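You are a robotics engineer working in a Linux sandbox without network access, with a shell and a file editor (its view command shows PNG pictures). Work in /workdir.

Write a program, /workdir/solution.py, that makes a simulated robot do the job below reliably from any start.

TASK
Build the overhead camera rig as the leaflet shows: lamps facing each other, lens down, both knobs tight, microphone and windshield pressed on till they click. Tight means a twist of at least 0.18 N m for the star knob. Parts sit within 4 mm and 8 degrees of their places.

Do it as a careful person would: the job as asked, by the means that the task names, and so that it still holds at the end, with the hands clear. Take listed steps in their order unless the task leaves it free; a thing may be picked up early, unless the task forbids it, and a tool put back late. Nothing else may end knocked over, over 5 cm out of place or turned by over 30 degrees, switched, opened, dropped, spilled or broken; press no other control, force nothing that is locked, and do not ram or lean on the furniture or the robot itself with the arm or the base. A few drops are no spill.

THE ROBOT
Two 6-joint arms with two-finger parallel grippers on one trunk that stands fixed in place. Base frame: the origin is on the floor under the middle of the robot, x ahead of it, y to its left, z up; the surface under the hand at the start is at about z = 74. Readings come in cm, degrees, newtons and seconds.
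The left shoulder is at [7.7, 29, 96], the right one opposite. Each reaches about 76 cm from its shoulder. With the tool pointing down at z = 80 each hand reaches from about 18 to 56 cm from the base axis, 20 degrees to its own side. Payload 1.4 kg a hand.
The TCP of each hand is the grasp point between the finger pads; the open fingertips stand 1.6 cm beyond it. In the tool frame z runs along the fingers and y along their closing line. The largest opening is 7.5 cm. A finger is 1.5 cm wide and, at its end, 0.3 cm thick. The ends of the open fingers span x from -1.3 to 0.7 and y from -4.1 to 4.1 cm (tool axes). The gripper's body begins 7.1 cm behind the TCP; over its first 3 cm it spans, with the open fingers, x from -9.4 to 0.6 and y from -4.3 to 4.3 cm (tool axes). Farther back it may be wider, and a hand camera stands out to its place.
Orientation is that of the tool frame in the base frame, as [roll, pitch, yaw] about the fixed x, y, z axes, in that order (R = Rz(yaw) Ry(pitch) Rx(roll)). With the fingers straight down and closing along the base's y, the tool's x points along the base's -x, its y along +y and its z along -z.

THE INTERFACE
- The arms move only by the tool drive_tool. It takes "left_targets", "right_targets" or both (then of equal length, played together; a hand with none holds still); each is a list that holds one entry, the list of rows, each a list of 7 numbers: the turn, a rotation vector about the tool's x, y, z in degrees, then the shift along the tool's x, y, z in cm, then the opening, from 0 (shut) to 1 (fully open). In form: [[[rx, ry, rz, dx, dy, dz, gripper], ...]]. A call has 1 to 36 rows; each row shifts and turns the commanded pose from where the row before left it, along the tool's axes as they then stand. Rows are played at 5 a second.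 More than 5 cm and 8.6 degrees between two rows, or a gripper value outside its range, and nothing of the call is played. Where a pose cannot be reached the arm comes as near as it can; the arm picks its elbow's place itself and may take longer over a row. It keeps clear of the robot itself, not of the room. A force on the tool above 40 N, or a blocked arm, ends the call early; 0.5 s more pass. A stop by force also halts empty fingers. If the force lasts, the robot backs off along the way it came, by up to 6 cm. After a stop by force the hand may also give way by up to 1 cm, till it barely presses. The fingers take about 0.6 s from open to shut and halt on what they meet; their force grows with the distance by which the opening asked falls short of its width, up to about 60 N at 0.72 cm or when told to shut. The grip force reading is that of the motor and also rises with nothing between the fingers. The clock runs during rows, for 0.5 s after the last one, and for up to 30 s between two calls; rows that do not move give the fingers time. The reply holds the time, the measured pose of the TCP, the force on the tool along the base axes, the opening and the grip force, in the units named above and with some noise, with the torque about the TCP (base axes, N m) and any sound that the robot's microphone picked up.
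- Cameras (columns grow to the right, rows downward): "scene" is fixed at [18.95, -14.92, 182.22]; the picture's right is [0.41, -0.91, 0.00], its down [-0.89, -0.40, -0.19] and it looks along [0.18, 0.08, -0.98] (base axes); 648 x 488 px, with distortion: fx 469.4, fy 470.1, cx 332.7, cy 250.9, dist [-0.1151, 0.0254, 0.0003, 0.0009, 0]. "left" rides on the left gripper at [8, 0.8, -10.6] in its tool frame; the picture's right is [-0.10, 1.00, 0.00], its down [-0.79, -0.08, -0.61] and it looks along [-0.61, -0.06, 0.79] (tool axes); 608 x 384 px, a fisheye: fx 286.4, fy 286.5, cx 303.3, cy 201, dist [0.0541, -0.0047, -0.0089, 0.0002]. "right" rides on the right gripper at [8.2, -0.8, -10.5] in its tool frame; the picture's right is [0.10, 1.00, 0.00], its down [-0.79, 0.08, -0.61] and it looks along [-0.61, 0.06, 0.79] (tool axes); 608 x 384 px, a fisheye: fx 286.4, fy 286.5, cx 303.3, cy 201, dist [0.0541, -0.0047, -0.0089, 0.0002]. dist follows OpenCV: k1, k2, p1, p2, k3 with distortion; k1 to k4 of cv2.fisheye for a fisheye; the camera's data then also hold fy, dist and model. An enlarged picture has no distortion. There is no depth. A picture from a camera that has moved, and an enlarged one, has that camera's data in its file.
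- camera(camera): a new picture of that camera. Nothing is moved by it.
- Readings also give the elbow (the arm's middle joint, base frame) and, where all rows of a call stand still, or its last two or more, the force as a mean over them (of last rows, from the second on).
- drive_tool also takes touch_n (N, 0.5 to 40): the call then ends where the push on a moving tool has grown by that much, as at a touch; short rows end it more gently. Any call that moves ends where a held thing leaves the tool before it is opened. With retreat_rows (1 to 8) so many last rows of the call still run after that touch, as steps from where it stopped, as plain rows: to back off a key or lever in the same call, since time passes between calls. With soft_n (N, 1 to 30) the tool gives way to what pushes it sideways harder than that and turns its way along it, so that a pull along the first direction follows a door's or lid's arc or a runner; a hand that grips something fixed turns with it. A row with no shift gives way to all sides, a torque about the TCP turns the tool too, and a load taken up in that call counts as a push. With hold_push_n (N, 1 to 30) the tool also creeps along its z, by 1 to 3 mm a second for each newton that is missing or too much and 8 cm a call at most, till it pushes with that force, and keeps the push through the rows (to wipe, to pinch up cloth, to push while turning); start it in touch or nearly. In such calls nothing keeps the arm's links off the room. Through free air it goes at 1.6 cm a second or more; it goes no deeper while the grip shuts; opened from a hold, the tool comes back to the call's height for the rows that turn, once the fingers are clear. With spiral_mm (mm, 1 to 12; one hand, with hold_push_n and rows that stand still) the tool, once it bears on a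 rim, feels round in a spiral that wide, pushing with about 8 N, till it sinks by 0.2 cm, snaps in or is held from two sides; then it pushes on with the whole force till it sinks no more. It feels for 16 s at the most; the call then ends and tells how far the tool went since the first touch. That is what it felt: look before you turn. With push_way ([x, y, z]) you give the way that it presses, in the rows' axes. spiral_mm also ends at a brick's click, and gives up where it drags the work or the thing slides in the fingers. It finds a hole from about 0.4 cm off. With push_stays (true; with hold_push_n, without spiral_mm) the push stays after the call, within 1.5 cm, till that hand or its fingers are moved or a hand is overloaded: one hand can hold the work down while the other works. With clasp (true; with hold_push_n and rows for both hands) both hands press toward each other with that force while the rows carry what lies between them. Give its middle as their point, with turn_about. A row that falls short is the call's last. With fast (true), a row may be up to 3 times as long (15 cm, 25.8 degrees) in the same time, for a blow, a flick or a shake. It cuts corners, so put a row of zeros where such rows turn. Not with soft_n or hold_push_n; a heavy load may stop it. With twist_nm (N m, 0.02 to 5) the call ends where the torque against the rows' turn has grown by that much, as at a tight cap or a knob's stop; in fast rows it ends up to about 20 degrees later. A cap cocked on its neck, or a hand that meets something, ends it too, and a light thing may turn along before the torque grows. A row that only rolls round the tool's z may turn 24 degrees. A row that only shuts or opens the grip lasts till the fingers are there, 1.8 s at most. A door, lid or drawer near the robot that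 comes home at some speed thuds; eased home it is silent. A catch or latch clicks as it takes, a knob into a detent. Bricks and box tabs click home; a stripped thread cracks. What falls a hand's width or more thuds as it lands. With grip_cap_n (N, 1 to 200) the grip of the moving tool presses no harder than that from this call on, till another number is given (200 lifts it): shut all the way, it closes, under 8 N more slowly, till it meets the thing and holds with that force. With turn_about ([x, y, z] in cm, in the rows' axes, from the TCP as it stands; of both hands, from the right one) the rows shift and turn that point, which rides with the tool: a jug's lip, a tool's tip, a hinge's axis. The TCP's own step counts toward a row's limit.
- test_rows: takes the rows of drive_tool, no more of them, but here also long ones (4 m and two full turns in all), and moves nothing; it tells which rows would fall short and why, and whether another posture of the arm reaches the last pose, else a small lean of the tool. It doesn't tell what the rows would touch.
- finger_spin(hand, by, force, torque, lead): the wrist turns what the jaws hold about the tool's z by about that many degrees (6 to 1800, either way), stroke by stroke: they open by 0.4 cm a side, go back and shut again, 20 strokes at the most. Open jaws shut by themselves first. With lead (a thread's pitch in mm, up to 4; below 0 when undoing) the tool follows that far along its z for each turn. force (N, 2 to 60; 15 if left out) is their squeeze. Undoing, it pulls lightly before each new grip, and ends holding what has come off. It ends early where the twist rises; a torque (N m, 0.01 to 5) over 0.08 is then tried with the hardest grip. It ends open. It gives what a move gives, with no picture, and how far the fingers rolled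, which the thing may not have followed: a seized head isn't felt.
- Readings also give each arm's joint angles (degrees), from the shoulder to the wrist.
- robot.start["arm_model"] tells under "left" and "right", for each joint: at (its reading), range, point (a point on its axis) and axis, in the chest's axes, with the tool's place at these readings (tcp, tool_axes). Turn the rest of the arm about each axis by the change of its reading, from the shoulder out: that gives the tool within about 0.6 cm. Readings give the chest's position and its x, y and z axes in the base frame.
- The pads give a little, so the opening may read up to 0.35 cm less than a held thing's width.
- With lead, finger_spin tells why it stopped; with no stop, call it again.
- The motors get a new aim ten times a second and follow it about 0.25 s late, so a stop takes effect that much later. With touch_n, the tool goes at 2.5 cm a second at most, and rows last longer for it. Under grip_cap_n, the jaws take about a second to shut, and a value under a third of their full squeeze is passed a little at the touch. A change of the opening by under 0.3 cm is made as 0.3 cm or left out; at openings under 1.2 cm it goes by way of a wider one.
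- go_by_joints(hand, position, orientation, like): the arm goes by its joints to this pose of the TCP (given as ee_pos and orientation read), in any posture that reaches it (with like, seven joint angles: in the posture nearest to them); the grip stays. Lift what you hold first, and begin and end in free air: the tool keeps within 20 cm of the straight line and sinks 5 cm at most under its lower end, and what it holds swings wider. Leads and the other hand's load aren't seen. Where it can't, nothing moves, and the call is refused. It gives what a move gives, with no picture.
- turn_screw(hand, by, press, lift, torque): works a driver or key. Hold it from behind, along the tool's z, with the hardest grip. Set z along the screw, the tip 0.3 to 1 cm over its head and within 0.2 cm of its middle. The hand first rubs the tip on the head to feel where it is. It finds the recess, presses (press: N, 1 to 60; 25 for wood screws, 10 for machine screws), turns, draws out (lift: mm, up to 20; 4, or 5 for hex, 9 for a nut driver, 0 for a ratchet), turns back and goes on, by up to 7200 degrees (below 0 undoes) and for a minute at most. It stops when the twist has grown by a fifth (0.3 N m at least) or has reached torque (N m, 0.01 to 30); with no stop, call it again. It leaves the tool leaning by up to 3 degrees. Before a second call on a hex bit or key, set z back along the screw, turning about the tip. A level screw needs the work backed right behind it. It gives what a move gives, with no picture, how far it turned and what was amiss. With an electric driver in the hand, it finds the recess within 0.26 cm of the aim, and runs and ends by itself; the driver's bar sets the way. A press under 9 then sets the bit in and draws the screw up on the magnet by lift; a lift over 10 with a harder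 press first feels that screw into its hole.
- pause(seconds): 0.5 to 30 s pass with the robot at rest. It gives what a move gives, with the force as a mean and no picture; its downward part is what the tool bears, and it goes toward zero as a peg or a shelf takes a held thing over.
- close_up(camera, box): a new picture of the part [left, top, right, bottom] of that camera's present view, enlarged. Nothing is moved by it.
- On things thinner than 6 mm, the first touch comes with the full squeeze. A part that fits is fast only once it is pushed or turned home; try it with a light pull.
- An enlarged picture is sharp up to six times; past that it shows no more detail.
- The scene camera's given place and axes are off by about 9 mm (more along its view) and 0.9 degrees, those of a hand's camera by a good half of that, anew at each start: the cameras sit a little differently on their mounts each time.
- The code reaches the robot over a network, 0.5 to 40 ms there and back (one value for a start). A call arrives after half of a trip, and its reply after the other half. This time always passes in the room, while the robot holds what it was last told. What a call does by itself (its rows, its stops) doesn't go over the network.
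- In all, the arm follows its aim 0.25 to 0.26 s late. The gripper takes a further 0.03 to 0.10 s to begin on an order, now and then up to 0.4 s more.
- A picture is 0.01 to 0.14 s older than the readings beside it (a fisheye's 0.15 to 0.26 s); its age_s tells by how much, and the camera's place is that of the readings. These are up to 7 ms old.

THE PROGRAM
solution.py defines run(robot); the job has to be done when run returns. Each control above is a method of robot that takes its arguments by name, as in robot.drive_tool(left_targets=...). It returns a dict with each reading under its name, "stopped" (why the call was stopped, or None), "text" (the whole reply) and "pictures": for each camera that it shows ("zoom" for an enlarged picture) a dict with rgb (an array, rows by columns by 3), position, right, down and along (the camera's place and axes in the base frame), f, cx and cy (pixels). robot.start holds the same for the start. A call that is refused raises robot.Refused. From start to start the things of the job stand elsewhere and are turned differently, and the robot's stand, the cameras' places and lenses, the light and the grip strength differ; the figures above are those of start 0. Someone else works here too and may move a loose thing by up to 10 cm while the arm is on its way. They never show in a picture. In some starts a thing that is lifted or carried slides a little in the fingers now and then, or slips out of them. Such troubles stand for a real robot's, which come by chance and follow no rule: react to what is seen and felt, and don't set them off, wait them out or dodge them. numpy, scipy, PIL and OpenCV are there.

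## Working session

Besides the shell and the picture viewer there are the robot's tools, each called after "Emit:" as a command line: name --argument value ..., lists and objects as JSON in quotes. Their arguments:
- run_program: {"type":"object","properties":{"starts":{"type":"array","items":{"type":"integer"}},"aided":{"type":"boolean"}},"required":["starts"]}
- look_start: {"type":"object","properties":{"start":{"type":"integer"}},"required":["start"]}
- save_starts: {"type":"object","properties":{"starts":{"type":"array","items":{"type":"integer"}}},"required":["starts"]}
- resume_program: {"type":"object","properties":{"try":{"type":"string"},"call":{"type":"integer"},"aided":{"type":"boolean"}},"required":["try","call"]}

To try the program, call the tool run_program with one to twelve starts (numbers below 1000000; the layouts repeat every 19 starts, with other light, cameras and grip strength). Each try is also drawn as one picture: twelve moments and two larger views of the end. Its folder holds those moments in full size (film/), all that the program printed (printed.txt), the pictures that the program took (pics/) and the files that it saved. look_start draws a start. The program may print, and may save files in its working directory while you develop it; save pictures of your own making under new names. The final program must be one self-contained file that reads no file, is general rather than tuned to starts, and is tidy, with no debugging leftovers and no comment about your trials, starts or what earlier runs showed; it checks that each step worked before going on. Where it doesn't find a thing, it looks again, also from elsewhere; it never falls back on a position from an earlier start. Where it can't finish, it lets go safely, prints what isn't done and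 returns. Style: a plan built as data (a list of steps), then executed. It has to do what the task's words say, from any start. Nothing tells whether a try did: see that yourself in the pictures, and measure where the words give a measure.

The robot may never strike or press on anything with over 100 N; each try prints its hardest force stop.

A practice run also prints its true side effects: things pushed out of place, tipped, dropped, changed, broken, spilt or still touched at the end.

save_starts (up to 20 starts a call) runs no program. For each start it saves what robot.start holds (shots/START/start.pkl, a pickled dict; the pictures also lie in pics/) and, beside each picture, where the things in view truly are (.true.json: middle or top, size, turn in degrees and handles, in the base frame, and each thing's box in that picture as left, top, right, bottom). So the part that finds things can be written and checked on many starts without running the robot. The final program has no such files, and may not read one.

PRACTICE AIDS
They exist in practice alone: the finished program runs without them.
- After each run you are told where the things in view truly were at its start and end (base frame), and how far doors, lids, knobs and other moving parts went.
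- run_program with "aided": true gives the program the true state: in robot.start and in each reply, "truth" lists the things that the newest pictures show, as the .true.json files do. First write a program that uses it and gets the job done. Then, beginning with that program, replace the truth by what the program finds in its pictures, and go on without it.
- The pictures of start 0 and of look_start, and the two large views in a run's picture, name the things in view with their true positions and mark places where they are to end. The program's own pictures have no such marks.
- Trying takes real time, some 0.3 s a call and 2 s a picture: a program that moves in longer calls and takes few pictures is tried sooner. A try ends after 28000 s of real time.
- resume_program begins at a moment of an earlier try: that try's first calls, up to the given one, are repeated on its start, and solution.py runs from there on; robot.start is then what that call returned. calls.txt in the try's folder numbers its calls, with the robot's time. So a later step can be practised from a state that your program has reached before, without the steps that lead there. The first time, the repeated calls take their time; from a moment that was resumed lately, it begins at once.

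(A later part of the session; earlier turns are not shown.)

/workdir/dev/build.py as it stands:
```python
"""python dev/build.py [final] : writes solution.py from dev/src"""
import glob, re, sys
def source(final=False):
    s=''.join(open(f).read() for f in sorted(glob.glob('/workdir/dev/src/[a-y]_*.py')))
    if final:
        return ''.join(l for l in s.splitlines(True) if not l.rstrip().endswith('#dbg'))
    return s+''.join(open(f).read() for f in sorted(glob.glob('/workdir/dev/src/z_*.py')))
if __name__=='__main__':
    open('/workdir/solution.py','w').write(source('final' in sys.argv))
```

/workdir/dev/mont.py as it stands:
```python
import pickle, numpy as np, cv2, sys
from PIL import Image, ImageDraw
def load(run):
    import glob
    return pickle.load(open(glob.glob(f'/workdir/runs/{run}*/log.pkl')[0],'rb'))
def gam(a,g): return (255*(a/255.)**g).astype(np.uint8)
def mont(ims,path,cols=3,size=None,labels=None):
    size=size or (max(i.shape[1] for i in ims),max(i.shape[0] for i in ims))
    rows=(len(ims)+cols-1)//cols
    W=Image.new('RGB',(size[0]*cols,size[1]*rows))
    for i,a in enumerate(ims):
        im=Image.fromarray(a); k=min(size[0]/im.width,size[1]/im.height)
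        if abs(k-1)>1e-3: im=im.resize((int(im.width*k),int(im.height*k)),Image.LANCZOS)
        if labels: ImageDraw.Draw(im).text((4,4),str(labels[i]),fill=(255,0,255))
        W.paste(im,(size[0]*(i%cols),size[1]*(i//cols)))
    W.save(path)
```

```bash
cd /workdir && cat dev/src/i_hands.py; cat dev/src/z_debug.py
```

```text
THREAD, FULL_TURN = .6, 2160    # how far a knob goes down its stud, and how far it turns on the way
FIRST_TURN = 45                 # by which its thread is made to catch
LOBE, NUDGE = 60, 9             # the angle between its lobes, and the steps by which it is tightened
TIGHT = .32                     # N m as read: the twist that is asked for, and a margin for the wrist's friction
KNOB_GAP = 4.3


def sunk(thing, seat):
    """How far a part is in its seat's mouth, or in the least entered of its mouths."""
    return thing.kind.depth - apply(inv(seat.world) @ thing.world, [(x, 0, 0) for x in thing.kind.mouths])[:, 2].max()


def has_entered(thing, seat):
    T = inv(seat.world) @ thing.world
    return sunk(thing, seat) > thing.kind.lead and length(T[:2, 3]) < .35 and angle_between(T[:3, 2], UP) < 3


def mouth_regions(thing, seat):
    """What has to be seen to line a part up with its seat."""
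    top = delta(seat.world, thing.world)[2] + min(thing.shape.high[2], 9)
    return [apply(seat.world @ at(x), box(6, 6, (thing.kind.depth - 2, top))) for x in thing.kind.mouths]


def centred(hold):
    """A like hold of a knob, with its axis through the middle of the pads and the fingertips well above its foot."""
    hold = pose(-apply(hold, [-.2, 0, .85])) @ hold
    return raised(.6 - apply(hold, FINGERTIP)[:, 2].min())(hold)


class Fitter(Surveyor):
    """Takes parts, sets them down and puts them in their seats."""

    def grasp(self, thing, leg):
        arm, grasp = leg.arm, inv(thing.world) @ leg.pick
        self.open_to(arm, leg.gap)
        self.reach(arm, backed(standoff(thing.shape, leg.hold, leg.gap))(leg.pick))
        self.confirm(arm, thing, again=True)
        pick = nearest_pose(thing.world @ thing.kind.symmetries @ grasp, leg.pick)
        if length(delta(leg.pick, pick)[:3]) > 1.2 or length(delta(leg.pick, pick)[3:]) > 12:
            raise Mishap(f'the {thing.kind.name} has shifted')
        if leg.width > FULL_GAP - .6:
            self.straddle(arm, thing, pick)
        else:
            self.settle(arm, pick, .13, 1.5)
        if thing.flat:
            self.press(arm, raised(-.2)(pick), thing.middle, 1.5)
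        self.shut(arm, thing.kind.squeeze)
        note('   shut', arm.gap, 'for', leg.width)  #dbg
        if abs(arm.gap - leg.width + .15) > min(.55, .6 * leg.width):
            self.withdraw(arm, thing, leg.gap)
            raise Mishap(f'the fingers missed the {thing.kind.name}')
        if thing.stance is on_table:
            thing.origins = [thing.T]
        arm.held, thing.hold = thing, leg.hold
        thing.parent, thing.T, thing.stance = arm.tool, inv(leg.hold), in_hand

    def straddle(self, arm, thing, pick):
        """Gets the fingers round a part that barely fits between them: one goes down first and shoves it along."""
        options = []
        for side in 1, -1:
            out, tip = side * pick[:3, 1], pose(apply(pick, [0, side * FULL_GAP / 2, 1.6]))
            poses = np.array([tip @ motion([*shift * out, *tilt * np.cross(UP, out)]) @ inv(tip) @ pick
                              for shift, tilt in ((.5, 10), (-.35, 10), (-.7, 0))])
            q = arm.solve(poses)
            options.append((min(arm.slack(q).min(), 4 * self.scene.clearance(arm, q, FULL_GAP, [thing]).min()), poses))
        beside, *onward = max(options, key=lambda option: option[0])[1]
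        self.settle(arm, beside, .13, 1.5)
        for T in onward:
            self.slide(arm, T, .5)
            note('      straddle', delta(T, arm.tool.T), [o[0] for o in options])  #dbg

    def lift(self, arm, height=LIFT):
        self.relax(arm)
        arm.held.entered = False
        self.slide(arm, raised(height)(arm.tool.T))

    def check_hold(self, arm, guides=(), regions=None, anew=True):
        """Measures how the part sits in the hand, and tells how well the things are seen that it is lined up with.

        When it is measured anew, it may have slid or swivelled a long way."""
        thing, sight, down = arm.held, unit(arm.camera.T[:3, 3]), -arm.tool.T[2, :3]
        things, regions = [thing, *guides], regions or [thing.region]
        starts = [pose(depth * sight) @ thing.T for depth in (0, .5, -.5, 1, -1)]
        starts += [pose(drop * down) @ ry(angle) @ thing.T
                   for drop in (0, 1.2, 2.4, -1.2) for angle in (0, 15, -15, 30, -30)]
        result = None if anew else self.measure(things, regions, (.4, .15, .06, .04), starts[:5], enough=.4)
        if not result or result.poorest[thing] < .25:
            result = self.measure(things, regions, (1.2, .7, .4, .2, .1, .05), starts, enough=.62)
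        if not result or arm.gap < .1:
            raise Mishap(f'the {thing.kind.name} is not seen in the hand')
        return min((result.clearest[guide] for guide in guides), default=1)

    def best_pose(self, arm, poses, ways, short=0):
        """Of like poses for the held part, the one that suits the arm best and leaves the other arm's view free.

        If need be, the part may stay `short` of it."""
        thing, gap = arm.held, arm.gap + RELEASE
        ways = ways + ways_out(thing.shape, inv(thing.T), gap, len(poses))
        in_view = 2 * (arm.side * (poses @ inv(thing.T))[:, 1, 2]).clip(0)
        for height in 0, short:
            cost = self.scene.rate(arm, raised(height)(poses) @ inv(thing.T), gap, ways, [thing])
            note('   best pose', cost.min(initial=np.inf))  #dbg
            if np.isfinite(cost).any():
                return poses[(cost + in_view).argmin()]
        raise Mishap(f'the {thing.kind.name} cannot be put there as it is held')

    def withdraw(self, arm, thing, gap):
        """Opens the fingers to a gap, or wider where there is room, and backs away from a thing."""
        way, gaps = self.line(arm, backed(APPROACH)(arm.tool.T)), np.minimum(gap + np.array([1.4, .7, 0]), FULL_GAP)
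        room = np.array([self.scene.clearance(arm, way, each, [thing], other_arm=False).min() for each in gaps])
        gap = gaps[np.argmax(room > min(.3, room[-1] - .1))]
        self.open_to(arm, gap)
        self.slide(arm, backed(standoff(thing.shape, inv(thing.world) @ arm.tool.T, gap))(arm.tool.T), 1.5)

    def let_go(self, arm, parent, stance):
        self.relax(arm)
        thing, arm.held = arm.held, None
        thing.attach(parent)
        thing.stance = stance
        self.withdraw(arm, thing, arm.gap + RELEASE + .15)

    def set_down(self, arm, places):
        """Puts the held part down in the best of some poses."""
        thing = arm.held
        place = self.best_pose(arm, combine(places, thing.kind.few_symmetries), [raised(LIFT)])
        self.reach(arm, raised(LIFT)(place) @ inv(thing.T))
        with suppress(Mishap):
            self.check_hold(arm)
        self.settle(arm, raised(.5)(place) @ inv(thing.T), .2)
        self.press(arm, raised(-.15)(place) @ inv(thing.T), thing.middle, .5)
        self.let_go(arm, None, on_table)
        thing.T = place

    def put_aside(self, arm, anyhow):
        """Sets the held part down in a way that it can lie. Failing that, it may be set down anyhow."""
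        thing = arm.held
        with suppress(Mishap):
            return self.set_down(arm, stopovers(self.scene, thing) + thing.origins)
        if arm.held and anyhow:
            self.set_down(arm, combine(at(z=[0, .7, 1.4]), stopovers(self.scene, thing, ry([180, 150, 210]) @ thing.T)))

    def watch_seat(self, arm, seat, elsewhere=False):
        """Has the other arm's camera watch the seat of the held part."""
        kind = arm.held.kind
        mouths = [apply(seat.world @ at(x), box(2.5, 2.5, (kind.depth, kind.depth + 2.5))) for x in kind.mouths]
        self.watch(self.scene.other(arm), np.vstack(mouths), elsewhere)

    def sight_seat(self, arm, seat, guides, anew=False):
        """Measures the held part against its seat, and gives the shift and the turn by which it is off."""
        for needed in (.5, .4, .35):
            if self.check_hold(arm, guides, mouth_regions(arm.held, seat), anew or needed < .5) > needed:
                return delta(seat.world, arm.held.world)
            self.watch_seat(arm, seat, elsewhere=True)
        self.stale = True
        raise Mishap(f'the seat of the {arm.held.kind.name} is not where it was')

    def hover(self, arm, seat, height, tolerance):
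        """Holds the part at a height over its seat's mouth. `seat` is a frame on the thing that takes the part."""
        self.settle(arm, raised(arm.held.kind.depth + height)(seat.world) @ inv(arm.held.T), tolerance)

    def line_up(self, arm, seat, guides):
        """Brings the held part just over its seat, till sight and the motors' readings agree on where it is."""
        for height in (.9, .6, .6):
            self.hover(arm, seat, height, .2)
            expected = delta(seat.world, arm.held.world)
            surprise = self.sight_seat(arm, seat, guides) - expected
            note('   line up', height, expected, surprise)  #dbg
            if length(surprise[:3]) < .12 and length(surprise[3:]) < 1:
                break

    def sink(self, arm, seat, limit):
        """Lowers the held part along its seat's axis, pressing as hard as needed up to a limit."""
        thing, force, clicks = arm.held, 1.0, self.clicks
        height = delta(seat.world, thing.world)[2]
        for _ in range(30):
            goal = max(height - (.2 if force > 1 else .8), -.1)
            stopped = self.press(arm, raised(goal)(seat.world) @ inv(thing.T), seat.world[:3, 3], force)
            was, (x, y, height) = height, delta(seat.world, thing.world)[:3]
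            note('     sink', force, delta(seat.world, thing.world), arm.force, level=2)  #dbg
            if stopped or self.clicks > clicks or np.hypot(x, y) > .4 + .03 * force:
                break
            if was - height < .2 or height < .1:
                if force >= limit or (force > 1 and height < .1 and not thing.kind.clicks):
                    break
                force = min(1.4 * force + 2, limit)
        self.relax(arm)
        if delta(seat.world, thing.world)[2] > height + .25:
            self.press(arm, raised(height)(seat.world) @ inv(thing.T), seat.world[:3, 3], 1)

    def land(self, arm, spot):
        """Sets the held part lightly on a spot of its seat's mouth, and follows it up if it begins to sink."""
        thing, kind = arm.held, arm.held.kind
        self.hover(arm, spot, .35, .1)
        self.press(arm, raised(kind.depth - kind.lead)(spot.world) @ inv(thing.T), spot.world[:3, 3], 1.7)
        deeper = raised(kind.depth - 1.6 * kind.lead)(spot.world) @ inv(thing.T)
        for force in 3, 6:
            if .7 < sunk(thing, spot) / kind.lead < 1.4 and force < kind.push:
                self.press(arm, deeper, spot.world[:3, 3], force)

    def tip_in(self, arm, seat, attempt):
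        """Dips a corner of the held part into its seat, pushes it into the seat's corner and rights the part there."""
        thing, kind, options = arm.held, arm.held.kind, []
        # Per stage: tilt, distance from the walls, height over the rim, push toward each wall and push down.
        stages = [(6, .3, .35, 0, 0), (6, .3, -.45, 0, 1.2), (6, 0, -.45, 2.2, 1.2), (3, 0, -.45, 2.2, 1.7),
                  (0, 0, -.45, 2, 2), (0, 0, -.6, 0, 2)]
        tilt, back, height, side, down = np.vstack([np.linspace(a, b, 5) for a, b in zip(stages, stages[1:])]).T
        for x, y in (1, 1), (-1, -1), (1, -1), (-1, 1):
            corner = pose(np.multiply(kind.corner, [x, y, 1]))
            poses = at(-x * back, -y * back, kind.depth + height) @ corner @ rx(-y * tilt) @ ry(x * tilt) @ inv(corner)
            poses, forces = seat.world @ poses @ inv(thing.T), np.c_[x * side, y * side, -down] @ seat.world[:3, :3].T
            q = arm.solve(poses[[0, 9]])
            room = min(arm.slack(q).min(), 4 * self.scene.clearance(arm, q[0], arm.gap, other_arm=False))
            options.append((room, poses, forces))
        options.sort(key=lambda option: -option[0])
        _, poses, forces = options[attempt % max(1, sum(option[0] > 2 for option in options))]
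        self.settle(arm, poses[0], .15)
        self.rub(arm, poses, seat.world[:3, 3], forces)

    def catch(self, arm, spot, bar):
        """Gives the held knob a first turn on its stud, and tells by a light pull whether the thread has caught.

        If it has, the knob either stays down or takes this end of the bar along."""
        knob, rest = arm.held, bar.T
        poses = spot.world @ at(z=THREAD) @ rz(np.linspace(0, -FIRST_TURN, 7)) @ inv(knob.T)
        self.rub(arm, poses, spot.world[:3, 3], -3 * UP)
        self.lift(arm, 1.2)
        end = delta(bar.world, spot.world)[0]
        tilted = rest @ at(-end) @ ry(-np.degrees([0, .4, .8, 1.2]) / (2 * end)) @ at(end)
        self.measure([bar, knob], mouth_regions(knob, spot), (.4, .15, .06, .04), tilted)
        gap, bar.T = delta(bar.world, knob.world)[2] - bar.shape.high[2], rest
        note('   pull', gap, delta(spot.world, knob.world), arm.force)  #dbg
        if gap < THREAD + .55:
            self.press(arm, poses[-1], spot.world[:3, 3], 3)
        return gap < THREAD + .55

    def enter(self, arm, seat, guides):
        """Gets the held part into its seat's mouth, by sight and then by feel."""
        thing, drift = arm.held, np.zeros(2)
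        for attempt in range(12 if thing.kind.corner else 40):
            if attempt % 12 == 8:
                self.watch_seat(arm, seat, elsewhere=True)
            if attempt % 4 == 0:
                self.line_up(arm, seat, guides)
            offset = apply(rz(137.5 * attempt), [.025 * attempt ** .5, 0, 0])[:2]
            spot = Frame(at(*offset - drift), seat)
            if thing.kind.corner:
                self.tip_in(arm, seat, attempt)
            else:
                self.land(arm, spot)
            drift += .3 * (delta(seat.world, thing.world)[:2] - offset).clip(-.3, .3)
            note('     at', delta(seat.world, thing.world), arm.force, level=2)  #dbg
            if thing.kind is KNOB:
                thing.entered = self.catch(arm, spot, guides[-1])
            elif sunk(thing, seat) > .75 * thing.kind.lead:
                self.sight_seat(arm, seat, guides)
                thing.entered = has_entered(thing, seat)
            if thing.entered:
                thing.turned = FIRST_TURN
                return
            if sunk(thing, seat) > -.4:
                self.lift(arm, sunk(thing, seat) + .7)
        raise Mishap(f'the {thing.kind.name} does not go into its seat')

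    def swing_range(self, arm, knob, seat):
        """The angles about the seat's axis at which the hand's strokes begin and end."""
        angles = np.arange(-180, 181, 5)
        q = arm.solve(swung(seat.world, angles)(arm.tool.T))
        room = self.scene.clearance(arm, q, KNOB_GAP, [knob])
        blocked = (arm.slack(q) < 1) | (room < min(room[angles == 0] - .25, .1))
        low = angles[blocked & (angles < 0)].max(initial=-185) + 5
        high = angles[blocked & (angles > 0)].min(initial=185) - 5
        stroke = min(high - low if high - low < LOBE else (high - low) // LOBE * LOBE, 3 * LOBE)
        note('   swing', low, high, stroke)  #dbg
        if stroke < 40:
            raise Mishap('there is no room to turn the knob')
        end = np.clip(-stroke, (low + high - stroke) / 2 - 10, (low + high - stroke) / 2 + 10).clip(low, high - stroke)
        return end + stroke, end

    def screw(self, arm, seat, post):
        """Turns the held knob down its stud, stroke by stroke, till it bears a twist of TIGHT, and lets it go.

        A twist that comes sooner than the thread's end counts only if it comes again after fresh grips."""
        self.travel(self.scene.other(arm), PARK)
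        knob, arm.held = arm.held, None
        yaw = delta(seat.world, knob.world)[5]
        hold, yaw = rz(yaw) @ inv(knob.T), yaw + knob.turned
        knob.attach(post)
        knob.stance, (begin, end) = in_seat, self.swing_range(arm, knob, seat)
        angle, resists, stops = 0, False, []

        def on_stud(angles):
            return seat.world @ at(z=THREAD * max(1 - knob.turned / FULL_TURN, 0)) @ rz(angles)

        def swing(to, force, **options):
            """Gives the angle that the hand has got to."""
            poses = on_stud(np.linspace(angle, to, int(abs(to - angle) / 7) + 2)[1:]) @ hold
            self.rub(arm, poses, seat.world[:3, 3], -force * UP, **options)
            return to + delta(seat.world @ rz(to), arm.tool.T @ inv(hold))[5]

        for _ in range(120):
            if angle < end + NUDGE or knob.turned in stops:
                self.relax(arm)
                self.open_to(arm, KNOB_GAP)
                hold = centred(hold)
                angle, resists = swing(begin - 15 * (len(stops) % 3), 0), False
                self.settle(arm, on_stud(angle) @ hold, .2)
                self.shut(arm, 20)
            if resists:
                self.shut(arm, 60)
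            if arm.gap < 2.3:
                raise Mishap('the fingers have slipped off the knob')
            was, angle = angle, swing(angle - NUDGE, 1) if resists else swing(end, 3, twist_nm=.3)
            knob.turned += was - angle
            knob.T = inv(post.world) @ on_stud(yaw - knob.turned)
            note('     nudge' if resists else '     stroke', knob.turned, delta(seat.world, arm.tool.T @ inv(hold)), arm.torque, arm.gap, level=2)  #dbg
            if resists and arm.torque[2] > TIGHT and arm.gap > 2.3:
                stops.append(knob.turned)
                if knob.turned > .95 * FULL_TURN or sum(knob.turned - stop < LOBE for stop in stops) > 2:
                    self.relax(arm)
                    return self.withdraw(arm, knob, KNOB_GAP)
            resists = not resists or arm.torque[2] > TIGHT / 2
            if knob.turned > 1.7 * FULL_TURN:
                knob.entered = False
                break
        raise Mishap('the knob does not get tight')

    def shift_grip(self, arm, height):
        """Takes a part that stands in its seat higher up."""
        thing, T = arm.held, arm.held.world
        self.open_to(arm, arm.gap + RELEASE)
        self.settle(arm, raised(height)(arm.tool.T))
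        self.shut(arm, thing.kind.squeeze)
        thing.T = inv(arm.tool.T) @ T

    def push_home(self, arm, seat, guides):
        """Pushes the held part down its seat, and tells whether it clicked."""
        thing, kind, clicks = arm.held, arm.held.kind, self.clicks
        for extra in (1, 1.2, 1.3):
            self.sink(arm, seat, kind.push * extra)
            if kind.clicks and self.clicks > clicks:
                thing.T = inv(arm.tool.T) @ seat.world @ rz(delta(seat.world, thing.world)[5])
                return True
            miss = self.sight_seat(arm, seat, guides)
            note('   sunk', miss, self.clicks - clicks)  #dbg
            if sunk(thing, seat) < kind.depth / 2 and not has_entered(thing, seat):
                self.lift(arm, sunk(thing, seat) + 1)
                raise Mishap(f'the {kind.name} does not go home')
            too_deep = apply(thing.hold, FINGERTIP)[:, 2].min() - apply(inv(thing.T), FINGERTIP)[:, 2].min()
            if .15 < miss[2] < too_deep and extra < 1.3:
                self.shift_grip(arm, too_deep)
            elif miss[2] < .25 and not kind.clicks:
                break
        return False

    def inspect(self, thing, seat, guides):
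        """Whether a part that has been let go sits in its seat. In doubt, it is looked at again from elsewhere."""
        home, seen = inv(thing.parent.world) @ seat.world, False
        for arm in None, *self.arms:
            if arm:
                self.watch(arm, thing.region, elsewhere=True)
            if self.measure([thing, *guides], [thing.region], (.5, .25, .12, .06), [home, home @ at(z=.5), thing.T]):
                miss, seen = delta(seat.world, thing.world), True
                note('   seated', miss)  #dbg
                thing.entered = has_entered(thing, seat)
                if length(miss[:3] * [1, 1, .75]) < .27 and length(miss[3:5 if thing.kind.round else 6]) < 4:
                    return True
        if not seen:
            self.lose(thing)
        return False


def draw(view, things, others=(), g=.7, k=1):
    im = (255 * (view.rgb / 255.) ** g).astype(np.uint8)
    im = cv2.resize(im, None, fx=k, fy=k, interpolation=cv2.INTER_CUBIC)
    for thing in things:
        e = view.edges(thing, [*things, *others], 4 / k)
        if not e: continue
        e.match(.05)
        for p, o, w in zip(e.pixels, e.misses(), e.weight):
            cv2.circle(im, tuple(((p + .5) * k * 16 - 8).astype(int)), 14, (0, 60, 255) if abs(o) < 2.2 * e.noise and w > .2 else (255, 0, 0), -1, cv2.LINE_AA, 4)
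    return im


import gzip, pickle, os, time, io
np.set_printoptions(precision=2, suppress=True, linewidth=190)
DEBUG = dict(level=3, n=0, calls=0, time=0)


def note(*a, level=1):
    if level <= DEBUG['level']:
        with open('log.txt', 'a') if DEBUG.get('file', True) else nullcontext() as f:
            print(f"[{DEBUG['calls']} {DEBUG['time']:.0f}s]", *[round(float(x), 2) if isinstance(x, (float, np.floating)) else x for x in a], file=f)


def _globals():
    G = globals(); ids = {}
    for k, v in G.items():
        if isinstance(v, (type, Kind)) and getattr(v, '__module__', None) == __name__: ids[id(v)] = k
        if isinstance(v, Kind): ids[id(v.shape)] = k + '.shape'
        if getattr(v, '__globals__', None) is G: ids[id(v)] = k
    for i, step in enumerate(PLAN): ids[id(step)] = f'PLAN[{i}]'
    return ids


def dump(obj, path):
    ids = _globals()
    class P(pickle.Pickler):
        def persistent_id(self, o):
            return 'ROBOT' if isinstance(o, Counter) else ids.get(id(o))
    with gzip.open(path, 'wb', 1) as f: P(f).dump(obj)


def restore(path, robot=None):
    class U(pickle.Unpickler):
        def persistent_load(self, k): return robot if k == 'ROBOT' else eval(k, globals())
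    return U((gzip.open if open(path, 'rb').read(2) == b'\x1f\x8b' else open)(path, 'rb')).load()


def _view_state(self):
    d = dict(self.__dict__); d['rgb'] = d['rgb'].astype(np.uint8); del d['features']
    if 'classes' in d: d['classes'] = np.packbits(d['classes'] > 0, axis=-1)
    return d
def _view_set(self, d):
    self.__dict__.update(d); self.features = cv2.GaussianBlur(np.float32(self.rgb), (0, 0), .8) @ MIX.T
    if 'classes' in d: self.classes = np.unpackbits(self.classes, axis=-1)[..., :len(CLASSES) + 1] * np.uint8(255)
View.__getstate__, View.__setstate__ = _view_state, _view_set


Kind.__repr__ = lambda self: self.name


def keep(name, obj):
    dump(obj, f"{name}_{DEBUG['calls']}.pkl")


def snap(tag, views, things, others=()):
    ims = [draw(v, things, others) for v in views]
    ims = [cv2.resize(im, None, fx=384 / im.shape[0], fy=384 / im.shape[0], interpolation=cv2.INTER_AREA) for im in ims]
    h = max(i.shape[0] for i in ims)
    cv2.imwrite(f"s{DEBUG['calls']:04d}_{tag.replace(' ', '_')}.jpg", np.hstack([np.pad(i, [(0, h - i.shape[0]), (0, 0), (0, 0)]) for i in ims])[..., ::-1])


class Counter:
    """Counts the calls made to the robot."""
    def __init__(self, robot): self.robot, self.start, self.Refused = robot, robot.start, robot.Refused
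    def __getattr__(self, name):
        def call(**kw):
            r = getattr(self.robot, name)(**kw)
            DEBUG['calls'] += 1; DEBUG['time'] = r.get('time_s', DEBUG['time'])
            if 'truth' in r: DEBUG['truth'] = r['truth']
            extra = [l for l in r['text'].split('\n') if not l.startswith(('left_', 'right_', 'chest', 'time_s', 'truth', 'left joints allow', 'right joints allow', 'stops so far'))] if name not in ('camera', 'close_up') else []
            if extra: note('   >>', ' | '.join(extra)[:400])
            return r
        return call


def resumed(robot):
    if robot.start.get('time_s', 9) > 1:
        b, first, DEBUG['calls'], rest = restore(open('/workdir/dev/resume.txt').read().strip(), robot)
        for t in b.scene.things: t.shape = t.kind.shape
        b.__dict__.setdefault('foreign', np.False_)
        if os.path.exists('/workdir/dev/trial.py'):
            exec(open('/workdir/dev/trial.py').read(), globals())
            trial(b, *rest)
        return b


def checkpoint(builder, *rest):
    dump((builder, DEBUG.get('step'), DEBUG['calls'], rest), f"cp_{DEBUG['calls']}.pkl")
    note('   checkpoint', level=3)


_init = Builder.__init__
Builder.__init__ = lambda self, robot: None if robot.start.get('time_s', 9) > 1 else _init(self, robot)


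if os.path.exists('/workdir/dev/dropcfg.txt'):
    _play, _grasp = Driver.play, Fitter.grasp
    _DROP = dict(rows=None, done=set(), rng=None, p=eval(open('/workdir/dev/dropcfg.txt').read()))
    def _grasp2(self, thing, leg):
        _grasp(self, thing, leg)
        if _DROP['rng'] is None: _DROP['rng'] = np.random.default_rng(int(abs(self.rig.T[0, 3]) * 1e7) % 2 ** 31)
        name = self.undone(PLAN)[0].name
        _DROP['rows'] = None
        if name not in _DROP['done'] and not thing.entered and _DROP['rng'].random() < _DROP['p'].get(thing.kind.name, 0):
            _DROP['rows'] = int(_DROP['rng'].integers(4, 20))
        _DROP['done'].add(name)
    def _play2(self, arm, aims, **options):
        if arm.held and _DROP['rows'] is not None and not options and arm.opening == 0:
            if len(aims) >= _DROP['rows']:
                n, _DROP['rows'] = _DROP['rows'], None
                _play(self, arm, aims[:n])
                note('DROP', arm.held.kind.name, arm.held.middle)
                arm.opening = min((arm.gap + 1.2) / FULL_GAP, 1); _play(self, arm, [arm.aim] * 2)
                arm.opening = 0.0; _play(self, arm, [arm.aim] * 3)
                return 'DROPPED'
            _DROP['rows'] -= len(aims)
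        return _play(self, arm, aims, **options)
    Driver.play, Fitter.grasp = _play2, _grasp2
```

```bash
cd /workdir && cat dev/refind.py dev/lib.py dev/dropcfg.txt; ls; ls runs 2>/dev/null | tail -30
```

```text
"""python dev/refind.py RUN:CALL ... : repeats the search of a later survey"""
exec(open('/workdir/dev/lib.py').read())
DEBUG['level']=0
def num(p): return int(p.split('_')[-1][:-4])
FOREIGN={}
def refind(run,call,verbose=False):
    cps=sorted(glob.glob(f'/workdir/runs/{run}/cp_*.pkl'),key=num)
    b=restore([p for p in cps if num(p)<call][-1])[0]
    if run not in FOREIGN:
        b0=restore(cps[0])[0]; ev=Evidence(got(run,'survey',0),b0.rig,np.False_)
        for t in b0.scene.things: ev.take(t)
        FOREIGN[run]=ndimage.binary_dilation(ev.clutter()[0]>0,iterations=2)
    b.foreign=FOREIGN[run]; b.letdowns=[]
    for a in b.arms:
        if a.held: b.lose(a.held)
    lines=[]
    globals()['note']=lambda *a,level=1: lines.append(' '.join(map(str,a))) if 'trials' not in a[0] and ' rig' not in a[0] else None
    t=time.time(); b.take_stock(Evidence(restore(f'/workdir/runs/{run}/survey_{call}.pkl'),b.rig,b.foreign))
    print(run,call,f'{time.time()-t:.0f}s',' | '.join(l.strip().replace('score ','s').replace('support ','') for l in lines if verbose or 'score' not in l),len(lines),flush=True)
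if __name__=='__main__':
    for a in sys.argv[1:]:
        r,c=a.split(':'); refind(r,int(c),True)
import sys, pickle, time, json
sys.path[:0]=['/workdir/dev','/workdir/tmp']
from build import source
open('/workdir/tmp/_sol.py','w').write(source())
exec(compile(source(),'/workdir/tmp/_sol.py','exec'))
exec(open('/workdir/dev/mont.py').read())
from truth import truth
np.set_printoptions(precision=2,suppress=True,linewidth=190)
def start(s): return pickle.load(open(f'/workdir/shots/{s}/start.pkl','rb'))
KINDS={'square post':POST,'video lamp':LAMP,'orange filter':ORANGE_FILTER,'blue filter':BLUE_FILTER,'cross bar':BAR,'camera cradle':CRADLE,'little camera':CAMERA,'star knob':KNOB,'microphone':MICROPHONE,'windshield':WINDSHIELD,'rig base':BASE,'filter block':FILTER_BLOCK,'post block':POST_BLOCK}
BASES={5:(41.5,4),11:(51.5,-6),16:(46.5,-6)}
def true_thing(t):
    k=KINDS[t['name']]; c=t['centre']; y=t['yaw']
    if k is MICROPHONE and t['tilt']>45: T=at(c[0],c[1],TABLE)@rz(y+177)@k.rests[0]
    elif k is WINDSHIELD and t['tilt']>45: T=at(c[0],c[1],TABLE)@rz(y)@k.rests[0]
    else: T=at(c[0],c[1],t['foot_top_z'][0])@rz(y+{LAMP:180,BASE:90}.get(k,0))
    return Thing(k,T)
def true_things(s):
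    th=[true_thing(t) for t in truth(s) if t['name'] in KINDS]
    if not any(t.kind is BASE for t in th): th.append(Thing(BASE,at(*BASES[s%19],TABLE)))
    if not any(t.kind is POST_BLOCK for t in th):
        P=[t.T for t in th if t.kind is POST]; T=P[0].copy(); T[:3,3]=(P[0][:3,3]+P[1][:3,3])/2-[0,0,.6]; th.append(Thing(POST_BLOCK,T))
    if not any(t.kind is FILTER_BLOCK for t in th):
        P=[t.T for t in th if t.kind in(BLUE_FILTER,ORANGE_FILTER)]; T=P[0].copy(); T[:3,3]=(P[0][:3,3]+P[1][:3,3])/2-[0,0,.6]; th.append(Thing(FILTER_BLOCK,T))
    return th
exec(open('/workdir/dev/shapefit.py').read())
def start_view(s,n):
    C={**pickle.load(open('/workdir/tmp/camsa.pkl','rb')),**pickle.load(open('/workdir/tmp/camsb.pkl','rb'))}
    st=start(s); a=Arm(n,st); a.camera.T=C[s,n][2]; v=View(st['pictures'][n],a).freeze(); v.camera.T=C[s,n][0]; v.good=C[s,n][1]
    return v
DEBUG['file']=False
import glob
def got(run,name,i=-1): return restore(sorted(glob.glob(f'/workdir/runs/{run}/{name}_*.pkl'),key=lambda p:int(p.split('_')[-1][:-4]))[i])
{'microphone':.4,'windshield':.4,'lamp':.25,'blue filter':.15,'orange filter':.15,'post':.35,'cross bar':.45,'star knob':.4,'cradle':.7,'camera':.8}
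__pycache__
dev
pics
runs
shots
solution.py
start0
tmp
039_start1004
039_start1005
039_start1006
039_start1007
039_start1008
039_start1009
039_start1010
039_start1011
040_start1012
040_start1013
040_start1014
040_start1015
040_start1016
040_start1017
040_start1018
041_start1014
041_start1016
041_start1017
042_start1016
042_start301
042_start302
042_start303
042_start304
042_start305
042_start306
042_start307
042_start308
042_start309
042_start310
042_start311
```

```bash
cd /workdir && cat dev/st; for r in 042_start1016 042_start310; do echo $r; grep -n "DROP star" runs/$r/log.txt; done; dev/st 042_start1016 1100 1125 | cut -c1-220; grep -n "trials" runs/042_start1016/log.txt | awk -F'[][ ]' '$2>=1095 && $2<=1125' | cut -c1-200 | tail -20
```

```text
#!/bin/bash
# dev/st RUN FROMCALL TOCALL [exclude]
awk -v a=$2 -v b=$3 '{n=substr($1,2)+0} n>=a&&n<=b' /workdir/runs/$1/log.txt | grep -v -E "score|trials|settle|lash|locate|checkpoint${4:+|$4}" | sed -E 's/^\[([0-9]+) [0-9]+s\] */\1 /; s/ +/ /g; s/\[ /[/g; s/ \]/]/g; s/([ \[-])0\./\1./g' | cut -c1-${W:-170}
042_start1016
687:[877 1020s] DROP star knob [60.69  9.98 77.37]
796:[1068 1380s] DROP star knob [38.44 31.54 83.23]
042_start310
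625:[840 1090s] DROP star knob [30.36 15.25 81.06]
1116 rig .82 .5 [-. .01 . . . -.06]
1116 star knob [35.16 19.24] .64
1116 lookout left 552 1.32 1.0 22.28
1119 measure star knob [.75 .77] .75 moved [-.14 -.54 1.86 179.96 2.84 -.04] left [.02 -.02 -.05 -.07 .02 -.03]
1119 leg left 4.86 width 3.3 lean 19.99 20.0 hold [-.14 . 2.06] via None
1123 measure star knob [.66 .86] .66 moved [-.03 -.29 -.02 .09 .06 .06] left [. .04 -.22 -.36 -.06 .14]
807:[1116 1433s]       trials [0.84 0.82]
809:[1116 1433s]       trials [0.69 0.69 0.41 0.45]
814:[1119 1440s]       trials [0.63 0.82]
```

```bash
cd /workdir && cat dev/src/f_plan.py
```

```text
# ---------------------------------------------------------------------------------- planning

PEDESTAL = Shape(black=[box((-10, 16.5), 96, (78, 86.3))] + twice([lathe((6.5, 86), (6.5, 101), sides=8)], 6, 30))
CELLS = np.arange(0, 100.0), np.arange(-85, 85.0), np.arange(0, 50.0) + TABLE
APPROACH = 4.5      # the hand comes in and leaves along its fingers from at least this far
SPARE = 1.8         # the fingers open this much wider than a part to take it
RELEASE = 1.0       # and this much to let it go
LIFT = 3.0          # a part is lifted straight up at least this far
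HOVER = 0.8         # and lined up this far above its seat's mouth
STOPOVER_COST = 1.5
MARGIN = 2.5        # on its way an arm keeps this far from everything
SWEEP = np.array([.7, .7, .55, .45, .35, .2])   # about how far the hand sweeps per degree of each joint


def apart(balls, bulk):
    """Roughly, the least distance between each set of balls and an arm's bulk."""
    radii = balls[..., 3].reshape(-1, balls.shape[-2]).max(0, initial=0)
    balls = balls[..., (radii > 1.5) | (np.arange(len(radii)) % 5 == 0), :][..., None, :]
    return (length(balls[..., :3] - bulk[:, :3]) - balls[..., 3] - bulk[:, 3]).min((-1, -2))


class Scene:
    """All that the arms have to keep clear of."""

    def __init__(self, arms):
        self.arms, self.things = arms, []
        self.shunned = []       # tool poses at which the present step has failed
        self.clutter = grid(*CELLS)[..., 2] - TABLE - 17
        self.free_table = np.zeros(self.clutter.shape[:2], bool)

    def furnish(self, height, bare):
        """Takes in the clutter's heights and the bare table, both given on the floor plan."""
        cells = np.moveaxis((grid(*CELLS[:2]) - [axis[0] for axis in FLOOR_PLAN]) / CELL, -1, 0)
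        height = ndimage.map_coordinates(ndimage.maximum_filter(height, 2), cells, order=0, mode='nearest')
        self.clutter = ndimage.distance_transform_edt(CELLS[2] - TABLE >= height[..., None]) - .5
        self.free_table = ndimage.map_coordinates(bare, cells, order=0)

    def distance(self, points, ignore=(), within=5.0):
        """The distance from points to the nearest fixed or loose thing, where it is less than `within`."""
        cell = (points - [axis[0] for axis in CELLS]).T
        nearest = ndimage.map_coordinates(self.clutter, cell, order=1, mode='nearest')
        shapes = [(t.world, t.shape) for t in self.things if not any(t.rides_on(other) for other in ignore)]
        for T, shape in shapes + [(np.eye(4), PEDESTAL)]:
            corners = apply(T, shape.bounds)
            low, high = corners.min(0), corners.max(0)
            near = True
            for axis in range(3):
                near = near & (np.abs(points[:, axis] - (low + high)[axis] / 2) < (high - low)[axis] / 2 + within)
            if near.any():
                nearest[near] = np.minimum(nearest[near], shape.distance(apply(inv(T), points[near])))
        return nearest

    def other(self, arm):
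        return self.arms[self.arms[0] is arm]

    def clearance(self, arm, q, gap, ignore=(), load=None, other_arm=True):
        """The least distance between the arm and anything else, for each set of joint angles (3 cm at most)."""
        balls = arm.balls(q, gap, load)
        points, radii = balls[..., :3].reshape(-1, 3), balls[..., 3].ravel()
        nearest = np.minimum(self.distance(points, [*ignore, arm.tool], radii + 3), points[:, 2] - TABLE) - radii
        nearest = nearest.reshape(balls.shape[:-1]).min(-1)
        if load is not None:
            nearest = np.minimum(nearest, arm.room_for(load, q))
        return np.minimum(nearest, np.minimum(apart(balls, self.other(arm).bulk()) - 2.5, 3) if other_arm else 3)

    def rate(self, arm, T, gap, ways, ignore):
        """The cost of working at each tool pose in T; infinite where it can't be done.

        `ways` lead from T to further poses that have to be free as well, and it costs more to work under something.
        The other arm will make room."""
        lean = angle_between(T[:, :3, 2], -UP)
        slant = np.abs(90 - angle_between(T[:, :3, 1], UP))
        cost = np.where((lean < 100) & (slant < 16), lean / 60 + slant / 6, np.inf)
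        gap = np.minimum(np.broadcast_to(gap, cost.shape), FULL_GAP)
        room, clear = np.full(len(T), 90.0), np.full(len(T), 3.0)
        stations = [T] + [way(T) for way in ways]

        def room_at(poses):
            live, distance = np.flatnonzero(np.isfinite(cost)), np.zeros(len(T))
            for some in np.array_split(live, len(live) // 1500 + 1) if len(live) else ():
                distance[some] = self.clearance(arm, arm.solve(poses[some]), gap[some], ignore, other_arm=False)
            return distance

        for poses in stations:
            live = np.isfinite(cost)
            room[live] = np.minimum(room[live], arm.slack(arm.solve(poses[live])))
            cost[room < 2] = np.inf
        for poses in stations:
            clear = np.minimum(clear, room_at(poses))
            cost[clear < .08] = np.inf
        for height in 6, 9:
            cost += 2.5 * (room_at(raised(height)(T)) < 0)
        live = np.isfinite(cost)
        cost[live] += 1.5 / reach_left(arm.solve(T[live]))
        for failed in self.shunned:
            cost += 6 * (length(delta(failed, T) / [15, 15, 15, 25, 25, 25]) < 1)
        return cost + 8 / np.maximum(room, 1) + .3 / np.maximum(clear, .01)


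def backed(distance):
    return lambda T: T @ at(z=-distance)


def raised(height):
    return lambda T: at(z=height) @ T


def standoff(shape, holds, gap):
    """How far the open hand has to back off from each hold of a shape to be well clear of it."""
    distances = APPROACH + 1.5 * np.arange(5)
    balls = finger_balls(np.minimum(gap, FULL_GAP))
    clear = [(shape.distance(apply(backed(d)(holds), balls[..., :3])) - balls[..., 3]).min(-1) > 1.2
             for d in distances[:-1]]
    return distances[np.argmax(clear + [np.ones_like(clear[0])], axis=0)]


def ways_out(shape, holds, gap, count):
    """The ways by which `count` tool poses, which repeat these holds of a shape, are reached and left."""
    distance = np.resize(standoff(shape, holds, gap), count)
    return [backed(distance / 2), backed(distance)]


def swung(axis, angle):
    """Turns poses about the z axis of the frame `axis`."""
    return lambda T: axis @ rz(angle) @ inv(axis) @ T


@dataclass
class Options:
    """For each hold of a part: what it costs one arm at one place, and the tool's pose for it."""
    cost: np.ndarray
    tool: np.ndarray


def rate_holds(scene, arm, thing, poses, ways, spare, chosen=slice(None), extra=0.0):
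    """Rates the (chosen) holds of a thing at the best of several like poses, which may cost extra."""
    G, width, _ = [a[chosen] for a in thing.kind.holds]
    T = combine(poses, G)
    ways = ways + ways_out(thing.shape, G, width + spare, len(T))
    cost = scene.rate(arm, T, np.tile(width, len(poses)) + spare, ways, [thing]).reshape(len(poses), -1)
    cost += np.reshape(extra, (-1, 1))
    return Options(cost.min(0), T.reshape(len(poses), -1, 4, 4)[cost.argmin(0), np.arange(len(G))])


def rate_picks(scene, arm, thing, askew=0, spare=SPARE):
    """Rates the holds of a thing where it lies. Each number `askew` adds other ways to be a little off them."""
    limits = (.2, .2, .4, 3, 3, 11 * spare) if thing.parent is None else (0, 0, .2, 5, 5, 5)
    offsets = np.random.default_rng(askew).uniform((-1, -1, 0, -1, -1, -1), 1, (20 if askew else 0, 6)) * limits
    if thing.flat:
        offsets[:, 2:5] = 0
    offsets, middle = np.vstack([np.zeros(6), offsets]), pose(thing.middle)
    poses = combine(middle @ motion(offsets) @ inv(middle), thing.world @ thing.kind.symmetries)
    extra = np.repeat(length(offsets * (5, 5, 5, .3, .3, .25)), len(thing.kind.symmetries)) + 2 * (spare < SPARE)
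    return rate_holds(scene, arm, thing, poses, [raised(LIFT)], spare, extra=extra)


def seat_poses(kind, seat):
    return seat @ (rz(np.arange(0, 360, 15)) if kind is KNOB else kind.symmetries)


def seat_ways(kind, seat):
    """Where else the hand has to get with a part at its seat: above it, and round with a knob."""
    return [raised(kind.depth + HOVER)] + [swung(seat, -a) for a in (30, 60) if kind is KNOB]


def rate_seats(scene, arm, thing, seat):
    return rate_holds(scene, arm, thing, seat_poses(thing.kind, seat), seat_ways(thing.kind, seat), RELEASE)


def free_spots(scene, thing, count=9):
    """Places on the table or on the rig's mat with room for a thing, spread over where the arms work well."""
    rig = next(t for t in scene.things if t.kind is BASE)
    spots = grid(np.arange(22, 56, 2), np.arange(-48, 49, 2), [TABLE]).reshape(-1, 3)
    spots = np.vstack([spots, apply(rig.world, [-.6, 0, MAT])])
    size = thing.shape.radius
    ring = apply(rz(np.arange(0, 360, 30)), [size + 1.5, 0, 0])
    cells = np.round((spots[:, None] + ring)[..., :2] - [CELLS[0][0], CELLS[1][0]]).astype(int)
    on_table = scene.free_table[cells[..., 0], cells[..., 1]].all(1)
    room = scene.distance(spots + .8 * UP, [thing], 12) - size
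    room[-1] = scene.distance(spots[-1:] + 2 * UP, [thing, rig], 12)[0] - size if size < 4.5 else 0
    from_arm = np.hypot(spots[:, 0] - 6, np.abs(spots[:, 1]) - 30)
    merit = np.where(on_table & (room > 2), np.minimum(room, 7) - np.abs(from_arm - 35) / 4, -np.inf)
    chosen = []
    while len(chosen) < count and np.isfinite(merit.max()):
        chosen.append(spots[merit.argmax()])
        merit[length(spots - chosen[-1]) < 9] = -np.inf
    return chosen


def stopovers(scene, thing, rests=None):
    """Poses in which a thing can be set down to be taken anew; unless told otherwise, upright or as it usually lies."""
    kind = thing.kind
    if rests is None:
        rests = [R for R in kind.rests if R is kind.rests[0] or R[2, 2] > .99]
    return [pose(spot) @ rz(yaw) @ thing.shape.resting(R) for spot in free_spots(scene, thing)
            for R in rests for yaw in np.arange(0, kind.period(R), 30)]


def shortlist(cost, count=24):
    """The indices of a spread of the cheaper finite costs."""
    order = np.argsort(cost)[:np.isfinite(cost).sum()]
    return order[np.unique((np.linspace(0, 1, count) ** 2 * (len(order) - 1)).astype(int))] if len(order) else order


def from_above(holds, poses):
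    """Which holds have the fingers level and above the table in any of a thing's poses."""
    heights = np.einsum('pi,hij->phj', np.unique(poses[:, 2].round(3), axis=0), holds)
    tips = heights[..., :3] @ FINGERTIP.T + heights[..., 3:]
    return ((heights[..., 2] < .2) & (np.abs(heights[..., 1]) < .3) & (tips.min(-1) > TABLE)).any(0)


def cheapest_at(scene, thing, poses, costs, spare):
    """For each pose of a thing: the least of the given costs per arm and hold plus the cost of using it there."""
    best, turns = (np.full(len(poses), np.inf), [None] * len(poses)), thing.kind.few_symmetries
    for arm, cost in costs.items():
        chosen = shortlist(np.where(from_above(thing.kind.holds[0], combine(poses, turns)), cost, np.inf))
        if not len(chosen):
            continue
        G, width, _ = [a[chosen] for a in thing.kind.holds]
        T = combine(combine(poses, turns), G)
        ways = [raised(LIFT), ways_out(thing.shape, G, width + spare, len(T))[1]]
        total = scene.rate(arm, T, np.resize(width, len(T)) + spare, ways, [thing])
        total = total.reshape(len(poses), len(turns), -1).min(1) + cost[chosen]
        for i in np.flatnonzero(total.min(1) < best[0]):
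            best[0][i], best[1][i] = total[i].min(), (arm, chosen[total[i].argmin()])
    return best


@dataclass
class Leg:
    """One carry: the arm, its hold of the part, where it takes it, and a stopover unless it ends in the seat."""
    cost: float
    arm: Arm = None
    hold: np.ndarray = None
    width: float = 0
    gap: float = 0
    pick: np.ndarray = None
    stopover: np.ndarray = None


def plan_carry(scene, thing, seat, by_then=nullcontext, direct=True):
    """The first leg of the best way to bring a thing to its seat. `by_then` gives the scene for the last leg.

    A thing that lies too far from upright for that is turned part of the way, and left to tip over."""
    def leg(cost, arm, i, stopover=None):
        return Leg(cost, arm, G[i], width[i], width[i] + spare, picks[arm].tool[i], stopover)

    def by_way_of(poses):
        there, how = cheapest_at(scene, thing, poses, {arm: picks[arm].cost + hold_cost for arm in picks}, RELEASE)
        return [leg(cost + STOPOVER_COST, *way, T) for cost, way, T in zip(there, how, poses) if way]

    G, width, hold_cost = thing.kind.holds
    with by_then():
        seats = {arm: rate_seats(scene, arm, thing, seat).cost + hold_cost for arm in scene.arms}
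    legs = [Leg(np.inf)]
    for askew, spare in enumerate(SPARE * np.array([1, 1, .5, 1, 1, .5, 1, 1, 2, 2.5, 2, 2.5])):
        picks = {arm: rate_picks(scene, arm, thing, askew, spare) for arm in scene.arms}
        for arm in scene.arms if direct else ():
            total = picks[arm].cost + seats[arm]
            legs.append(leg(total.min(), arm, total.argmin()))
        least = min(p.cost.min() for p in picks.values()) + min(c.min() for c in seats.values())
        if least + STOPOVER_COST + 2 < min(each.cost for each in legs):
            firsts = by_way_of(stopovers(scene, thing))
            with by_then():
                onward = cheapest_at(scene, thing, [first.stopover for first in firsts], seats, SPARE)[0]
            legs += [replace(first, cost=first.cost + cost) for first, cost in zip(firsts, onward)]
            if not firsts and thing.world[2, 2] < .5:
                tilts = [a for a in (30, 55, 100, 110) if a < angle_between(thing.world[:3, 2], UP) - 30]
                rests = [turn(axis, way * a) for axis in (0, 1) for way in (1, -1) for a in tilts]
                tilted = by_way_of(stopovers(scene, thing, rests))
                legs += [replace(first, cost=first.cost + 12 - 12 * first.stopover[2, 2]) for first in tilted]
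        best = min(legs, key=lambda each: each.cost)
        if best.cost < least + 12 + 5 * askew:
            break
    return best


def plan_path(scene, arm, goal):
    """Joint angles to pass through on the way to `goal`, and the distance that the arm keeps from things on it.

    Free ways are grown out of both ends till two can be joined. The longer that takes, the closer they may pass."""
    ends, random = np.array([arm.q, goal]), np.random.default_rng(0)
    room = scene.clearance(arm, ends, arm.gap, load=arm.held)

    def headway(starts, stops):
        """Which share of each straight way is free."""
        counts = (length((stops - starts) * SWEEP) / min(margin, 1.2)).astype(int) + 2
        shares, leg = np.concatenate([np.linspace(0, 1, n) for n in counts]), np.repeat(np.arange(len(counts)), counts)
        q = stops[leg] - (stops - starts)[leg] * (1 - shares[:, None])
        needed = np.minimum((room - .15 + length((q[:, None] - ends) * SWEEP) / 6).min(1), margin)
        free = scene.clearance(arm, q, arm.gap, load=arm.held) >= needed
        return np.minimum.reduceat(np.where(free, 1, shares - 1 / (counts[leg] - 1)), counts.cumsum() - counts)

    def grown(ways):
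        """Further ways that go on from the outermost ones: up and back along the fingers, later also at random."""
        tips = np.array([way[-1] for way in ways])
        rarity = (length((tips[:, None] - tips) * SWEEP) < 4).sum(1) ** -2.0
        chosen = random.choice(len(ways), 50, p=rarity / rarity.sum())
        plain = random.random(50) < 1 / (1 + generation)
        up, back = plain * random.random((2, 50)) ** 2
        jolts = motion(random.normal(size=(50, 6)) * [4, 4, 4, 10, 10, 10] * ~plain[:, None])
        tips = tips[chosen]
        aims = arm.solve(raised(20 * up)(backed(10 * back)(arm.correction @ arm.true_pose(tips) @ jolts)))
        steps = (aims - tips) * headway(tips, aims).clip(0)[:, None]
        usable = (arm.slack(tips + steps) > 3) & (length(steps * SWEEP) > .8)
        return [np.vstack([ways[i], tip]) for i, tip in compress(zip(chosen, tips + steps), usable)]

    def shortened(route):
        if len(route) < 3:
            return list(route)
        return [route[0], *shortened(route[1 + np.flatnonzero(headway(route[0], route[1:]) == 1).max(initial=0):])]

    outward, inward = [ends[:1]], [ends[1:]]
    for generation, margin in enumerate([MARGIN] * 4 + [1.6] * 4 + [.9] * 8 if room[1] > -1 else []):
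        pairs = np.unique(random.integers(0, [len(outward), len(inward)], (96, 2)), axis=0)
        routes = [(np.vstack([outward[i], inward[j][::-1]]), outward[i][-1], inward[j][-1]) for i, j in pairs]
        routes.sort(key=lambda route: length(np.diff(route[0], axis=0) * SWEEP).sum())
        for first in range(0, len(routes), 12):
            some, starts, stops = zip(*routes[first:first + 12])
            for route in compress(some, headway(np.array(starts), np.array(stops)) == 1):
                return shortened(route), margin
        outward, inward = outward + grown(outward), inward + grown(inward)
        if generation > 1: note('   ways', len(outward), len(inward), np.ptp(arm.true_pose(np.array([w[-1] for w in inward]))[:, :3, 3], axis=0), level=4)  #dbg
    raise Mishap('there is no free way for the arm')


def plan_lookout(scene, arm, points, elsewhere):
    """Joint angles from which the arm's camera has a good view of some points, well away from the other arm."""
    other, spot = scene.other(arm), points.mean(0)
    q = np.random.default_rng(0).uniform([-35, -30, 50, -10, 50, -80], [70, 50, 135, 82, 130, 80], (30000, 6))
    q = np.vstack([arm.q, q])
    cameras = arm.camera_pose(q, arm.errors)
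    off_centre = arm.lens.project(apply(inv(cameras), spot)) - arm.lens.centre + [0, 95]
    sight = cameras[:, :3, 3] - spot
    merit = 30 / np.maximum(length(sight), 22) - length((q - arm.q) * SWEEP) / 250
    for viewer in [other] * int(length(other.tool.T[:3, 3] - spot) < 20) + [arm] * elsewhere:
        merit *= .3 + length(np.cross(unit(sight), unit(viewer.camera.world[:3, 3] - spot)))
    fitting = np.flatnonzero((np.abs(off_centre) < [160, 45]).all(1) & (cameras[:, 2, 3] > TABLE + 16))
    balls = arm.balls(q[fitting], arm.gap)
    low = (balls[..., 2] - balls[..., 3]).min(1) < TABLE + 11
    fitting = fitting[~low & (apart(balls, other.bulk()) > 7) & (arm.slack(q[fitting]) > 5)]
    fitting = fitting[np.argsort(-merit[fitting])[:600]]
    fitting = fitting[scene.clearance(arm, q[fitting], arm.gap) > 2.9]
    if not len(fitting):
        return None
    eyes = cameras[fitting, None, :3, 3]
    lines = points + np.linspace(.1, .95, 30)[:, None, None, None] * (eyes - points)
    blocked = (scene.distance(lines.reshape(-1, 3), [other.tool], 1) < 0).reshape(lines.shape[:-1]).any(0)
    blocked |= screened(eyes, points, np.vstack([other.balls(other.q, other.gap), other.screen()]))
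    blocked |= ~arm.lens.shows(arm.lens.project(apply(inv(cameras[fitting]), points)), np.array([75, 10]))
    merit = merit[fitting] * (1.05 - blocked.mean(1)) ** 2
    note('   lookout', arm.name, len(fitting), merit.max(), 1 - blocked.mean(1)[merit.argmax()], length(sight[fitting[merit.argmax()]]), level=2)  #dbg
    return q[fitting[merit.argmax()]]
```

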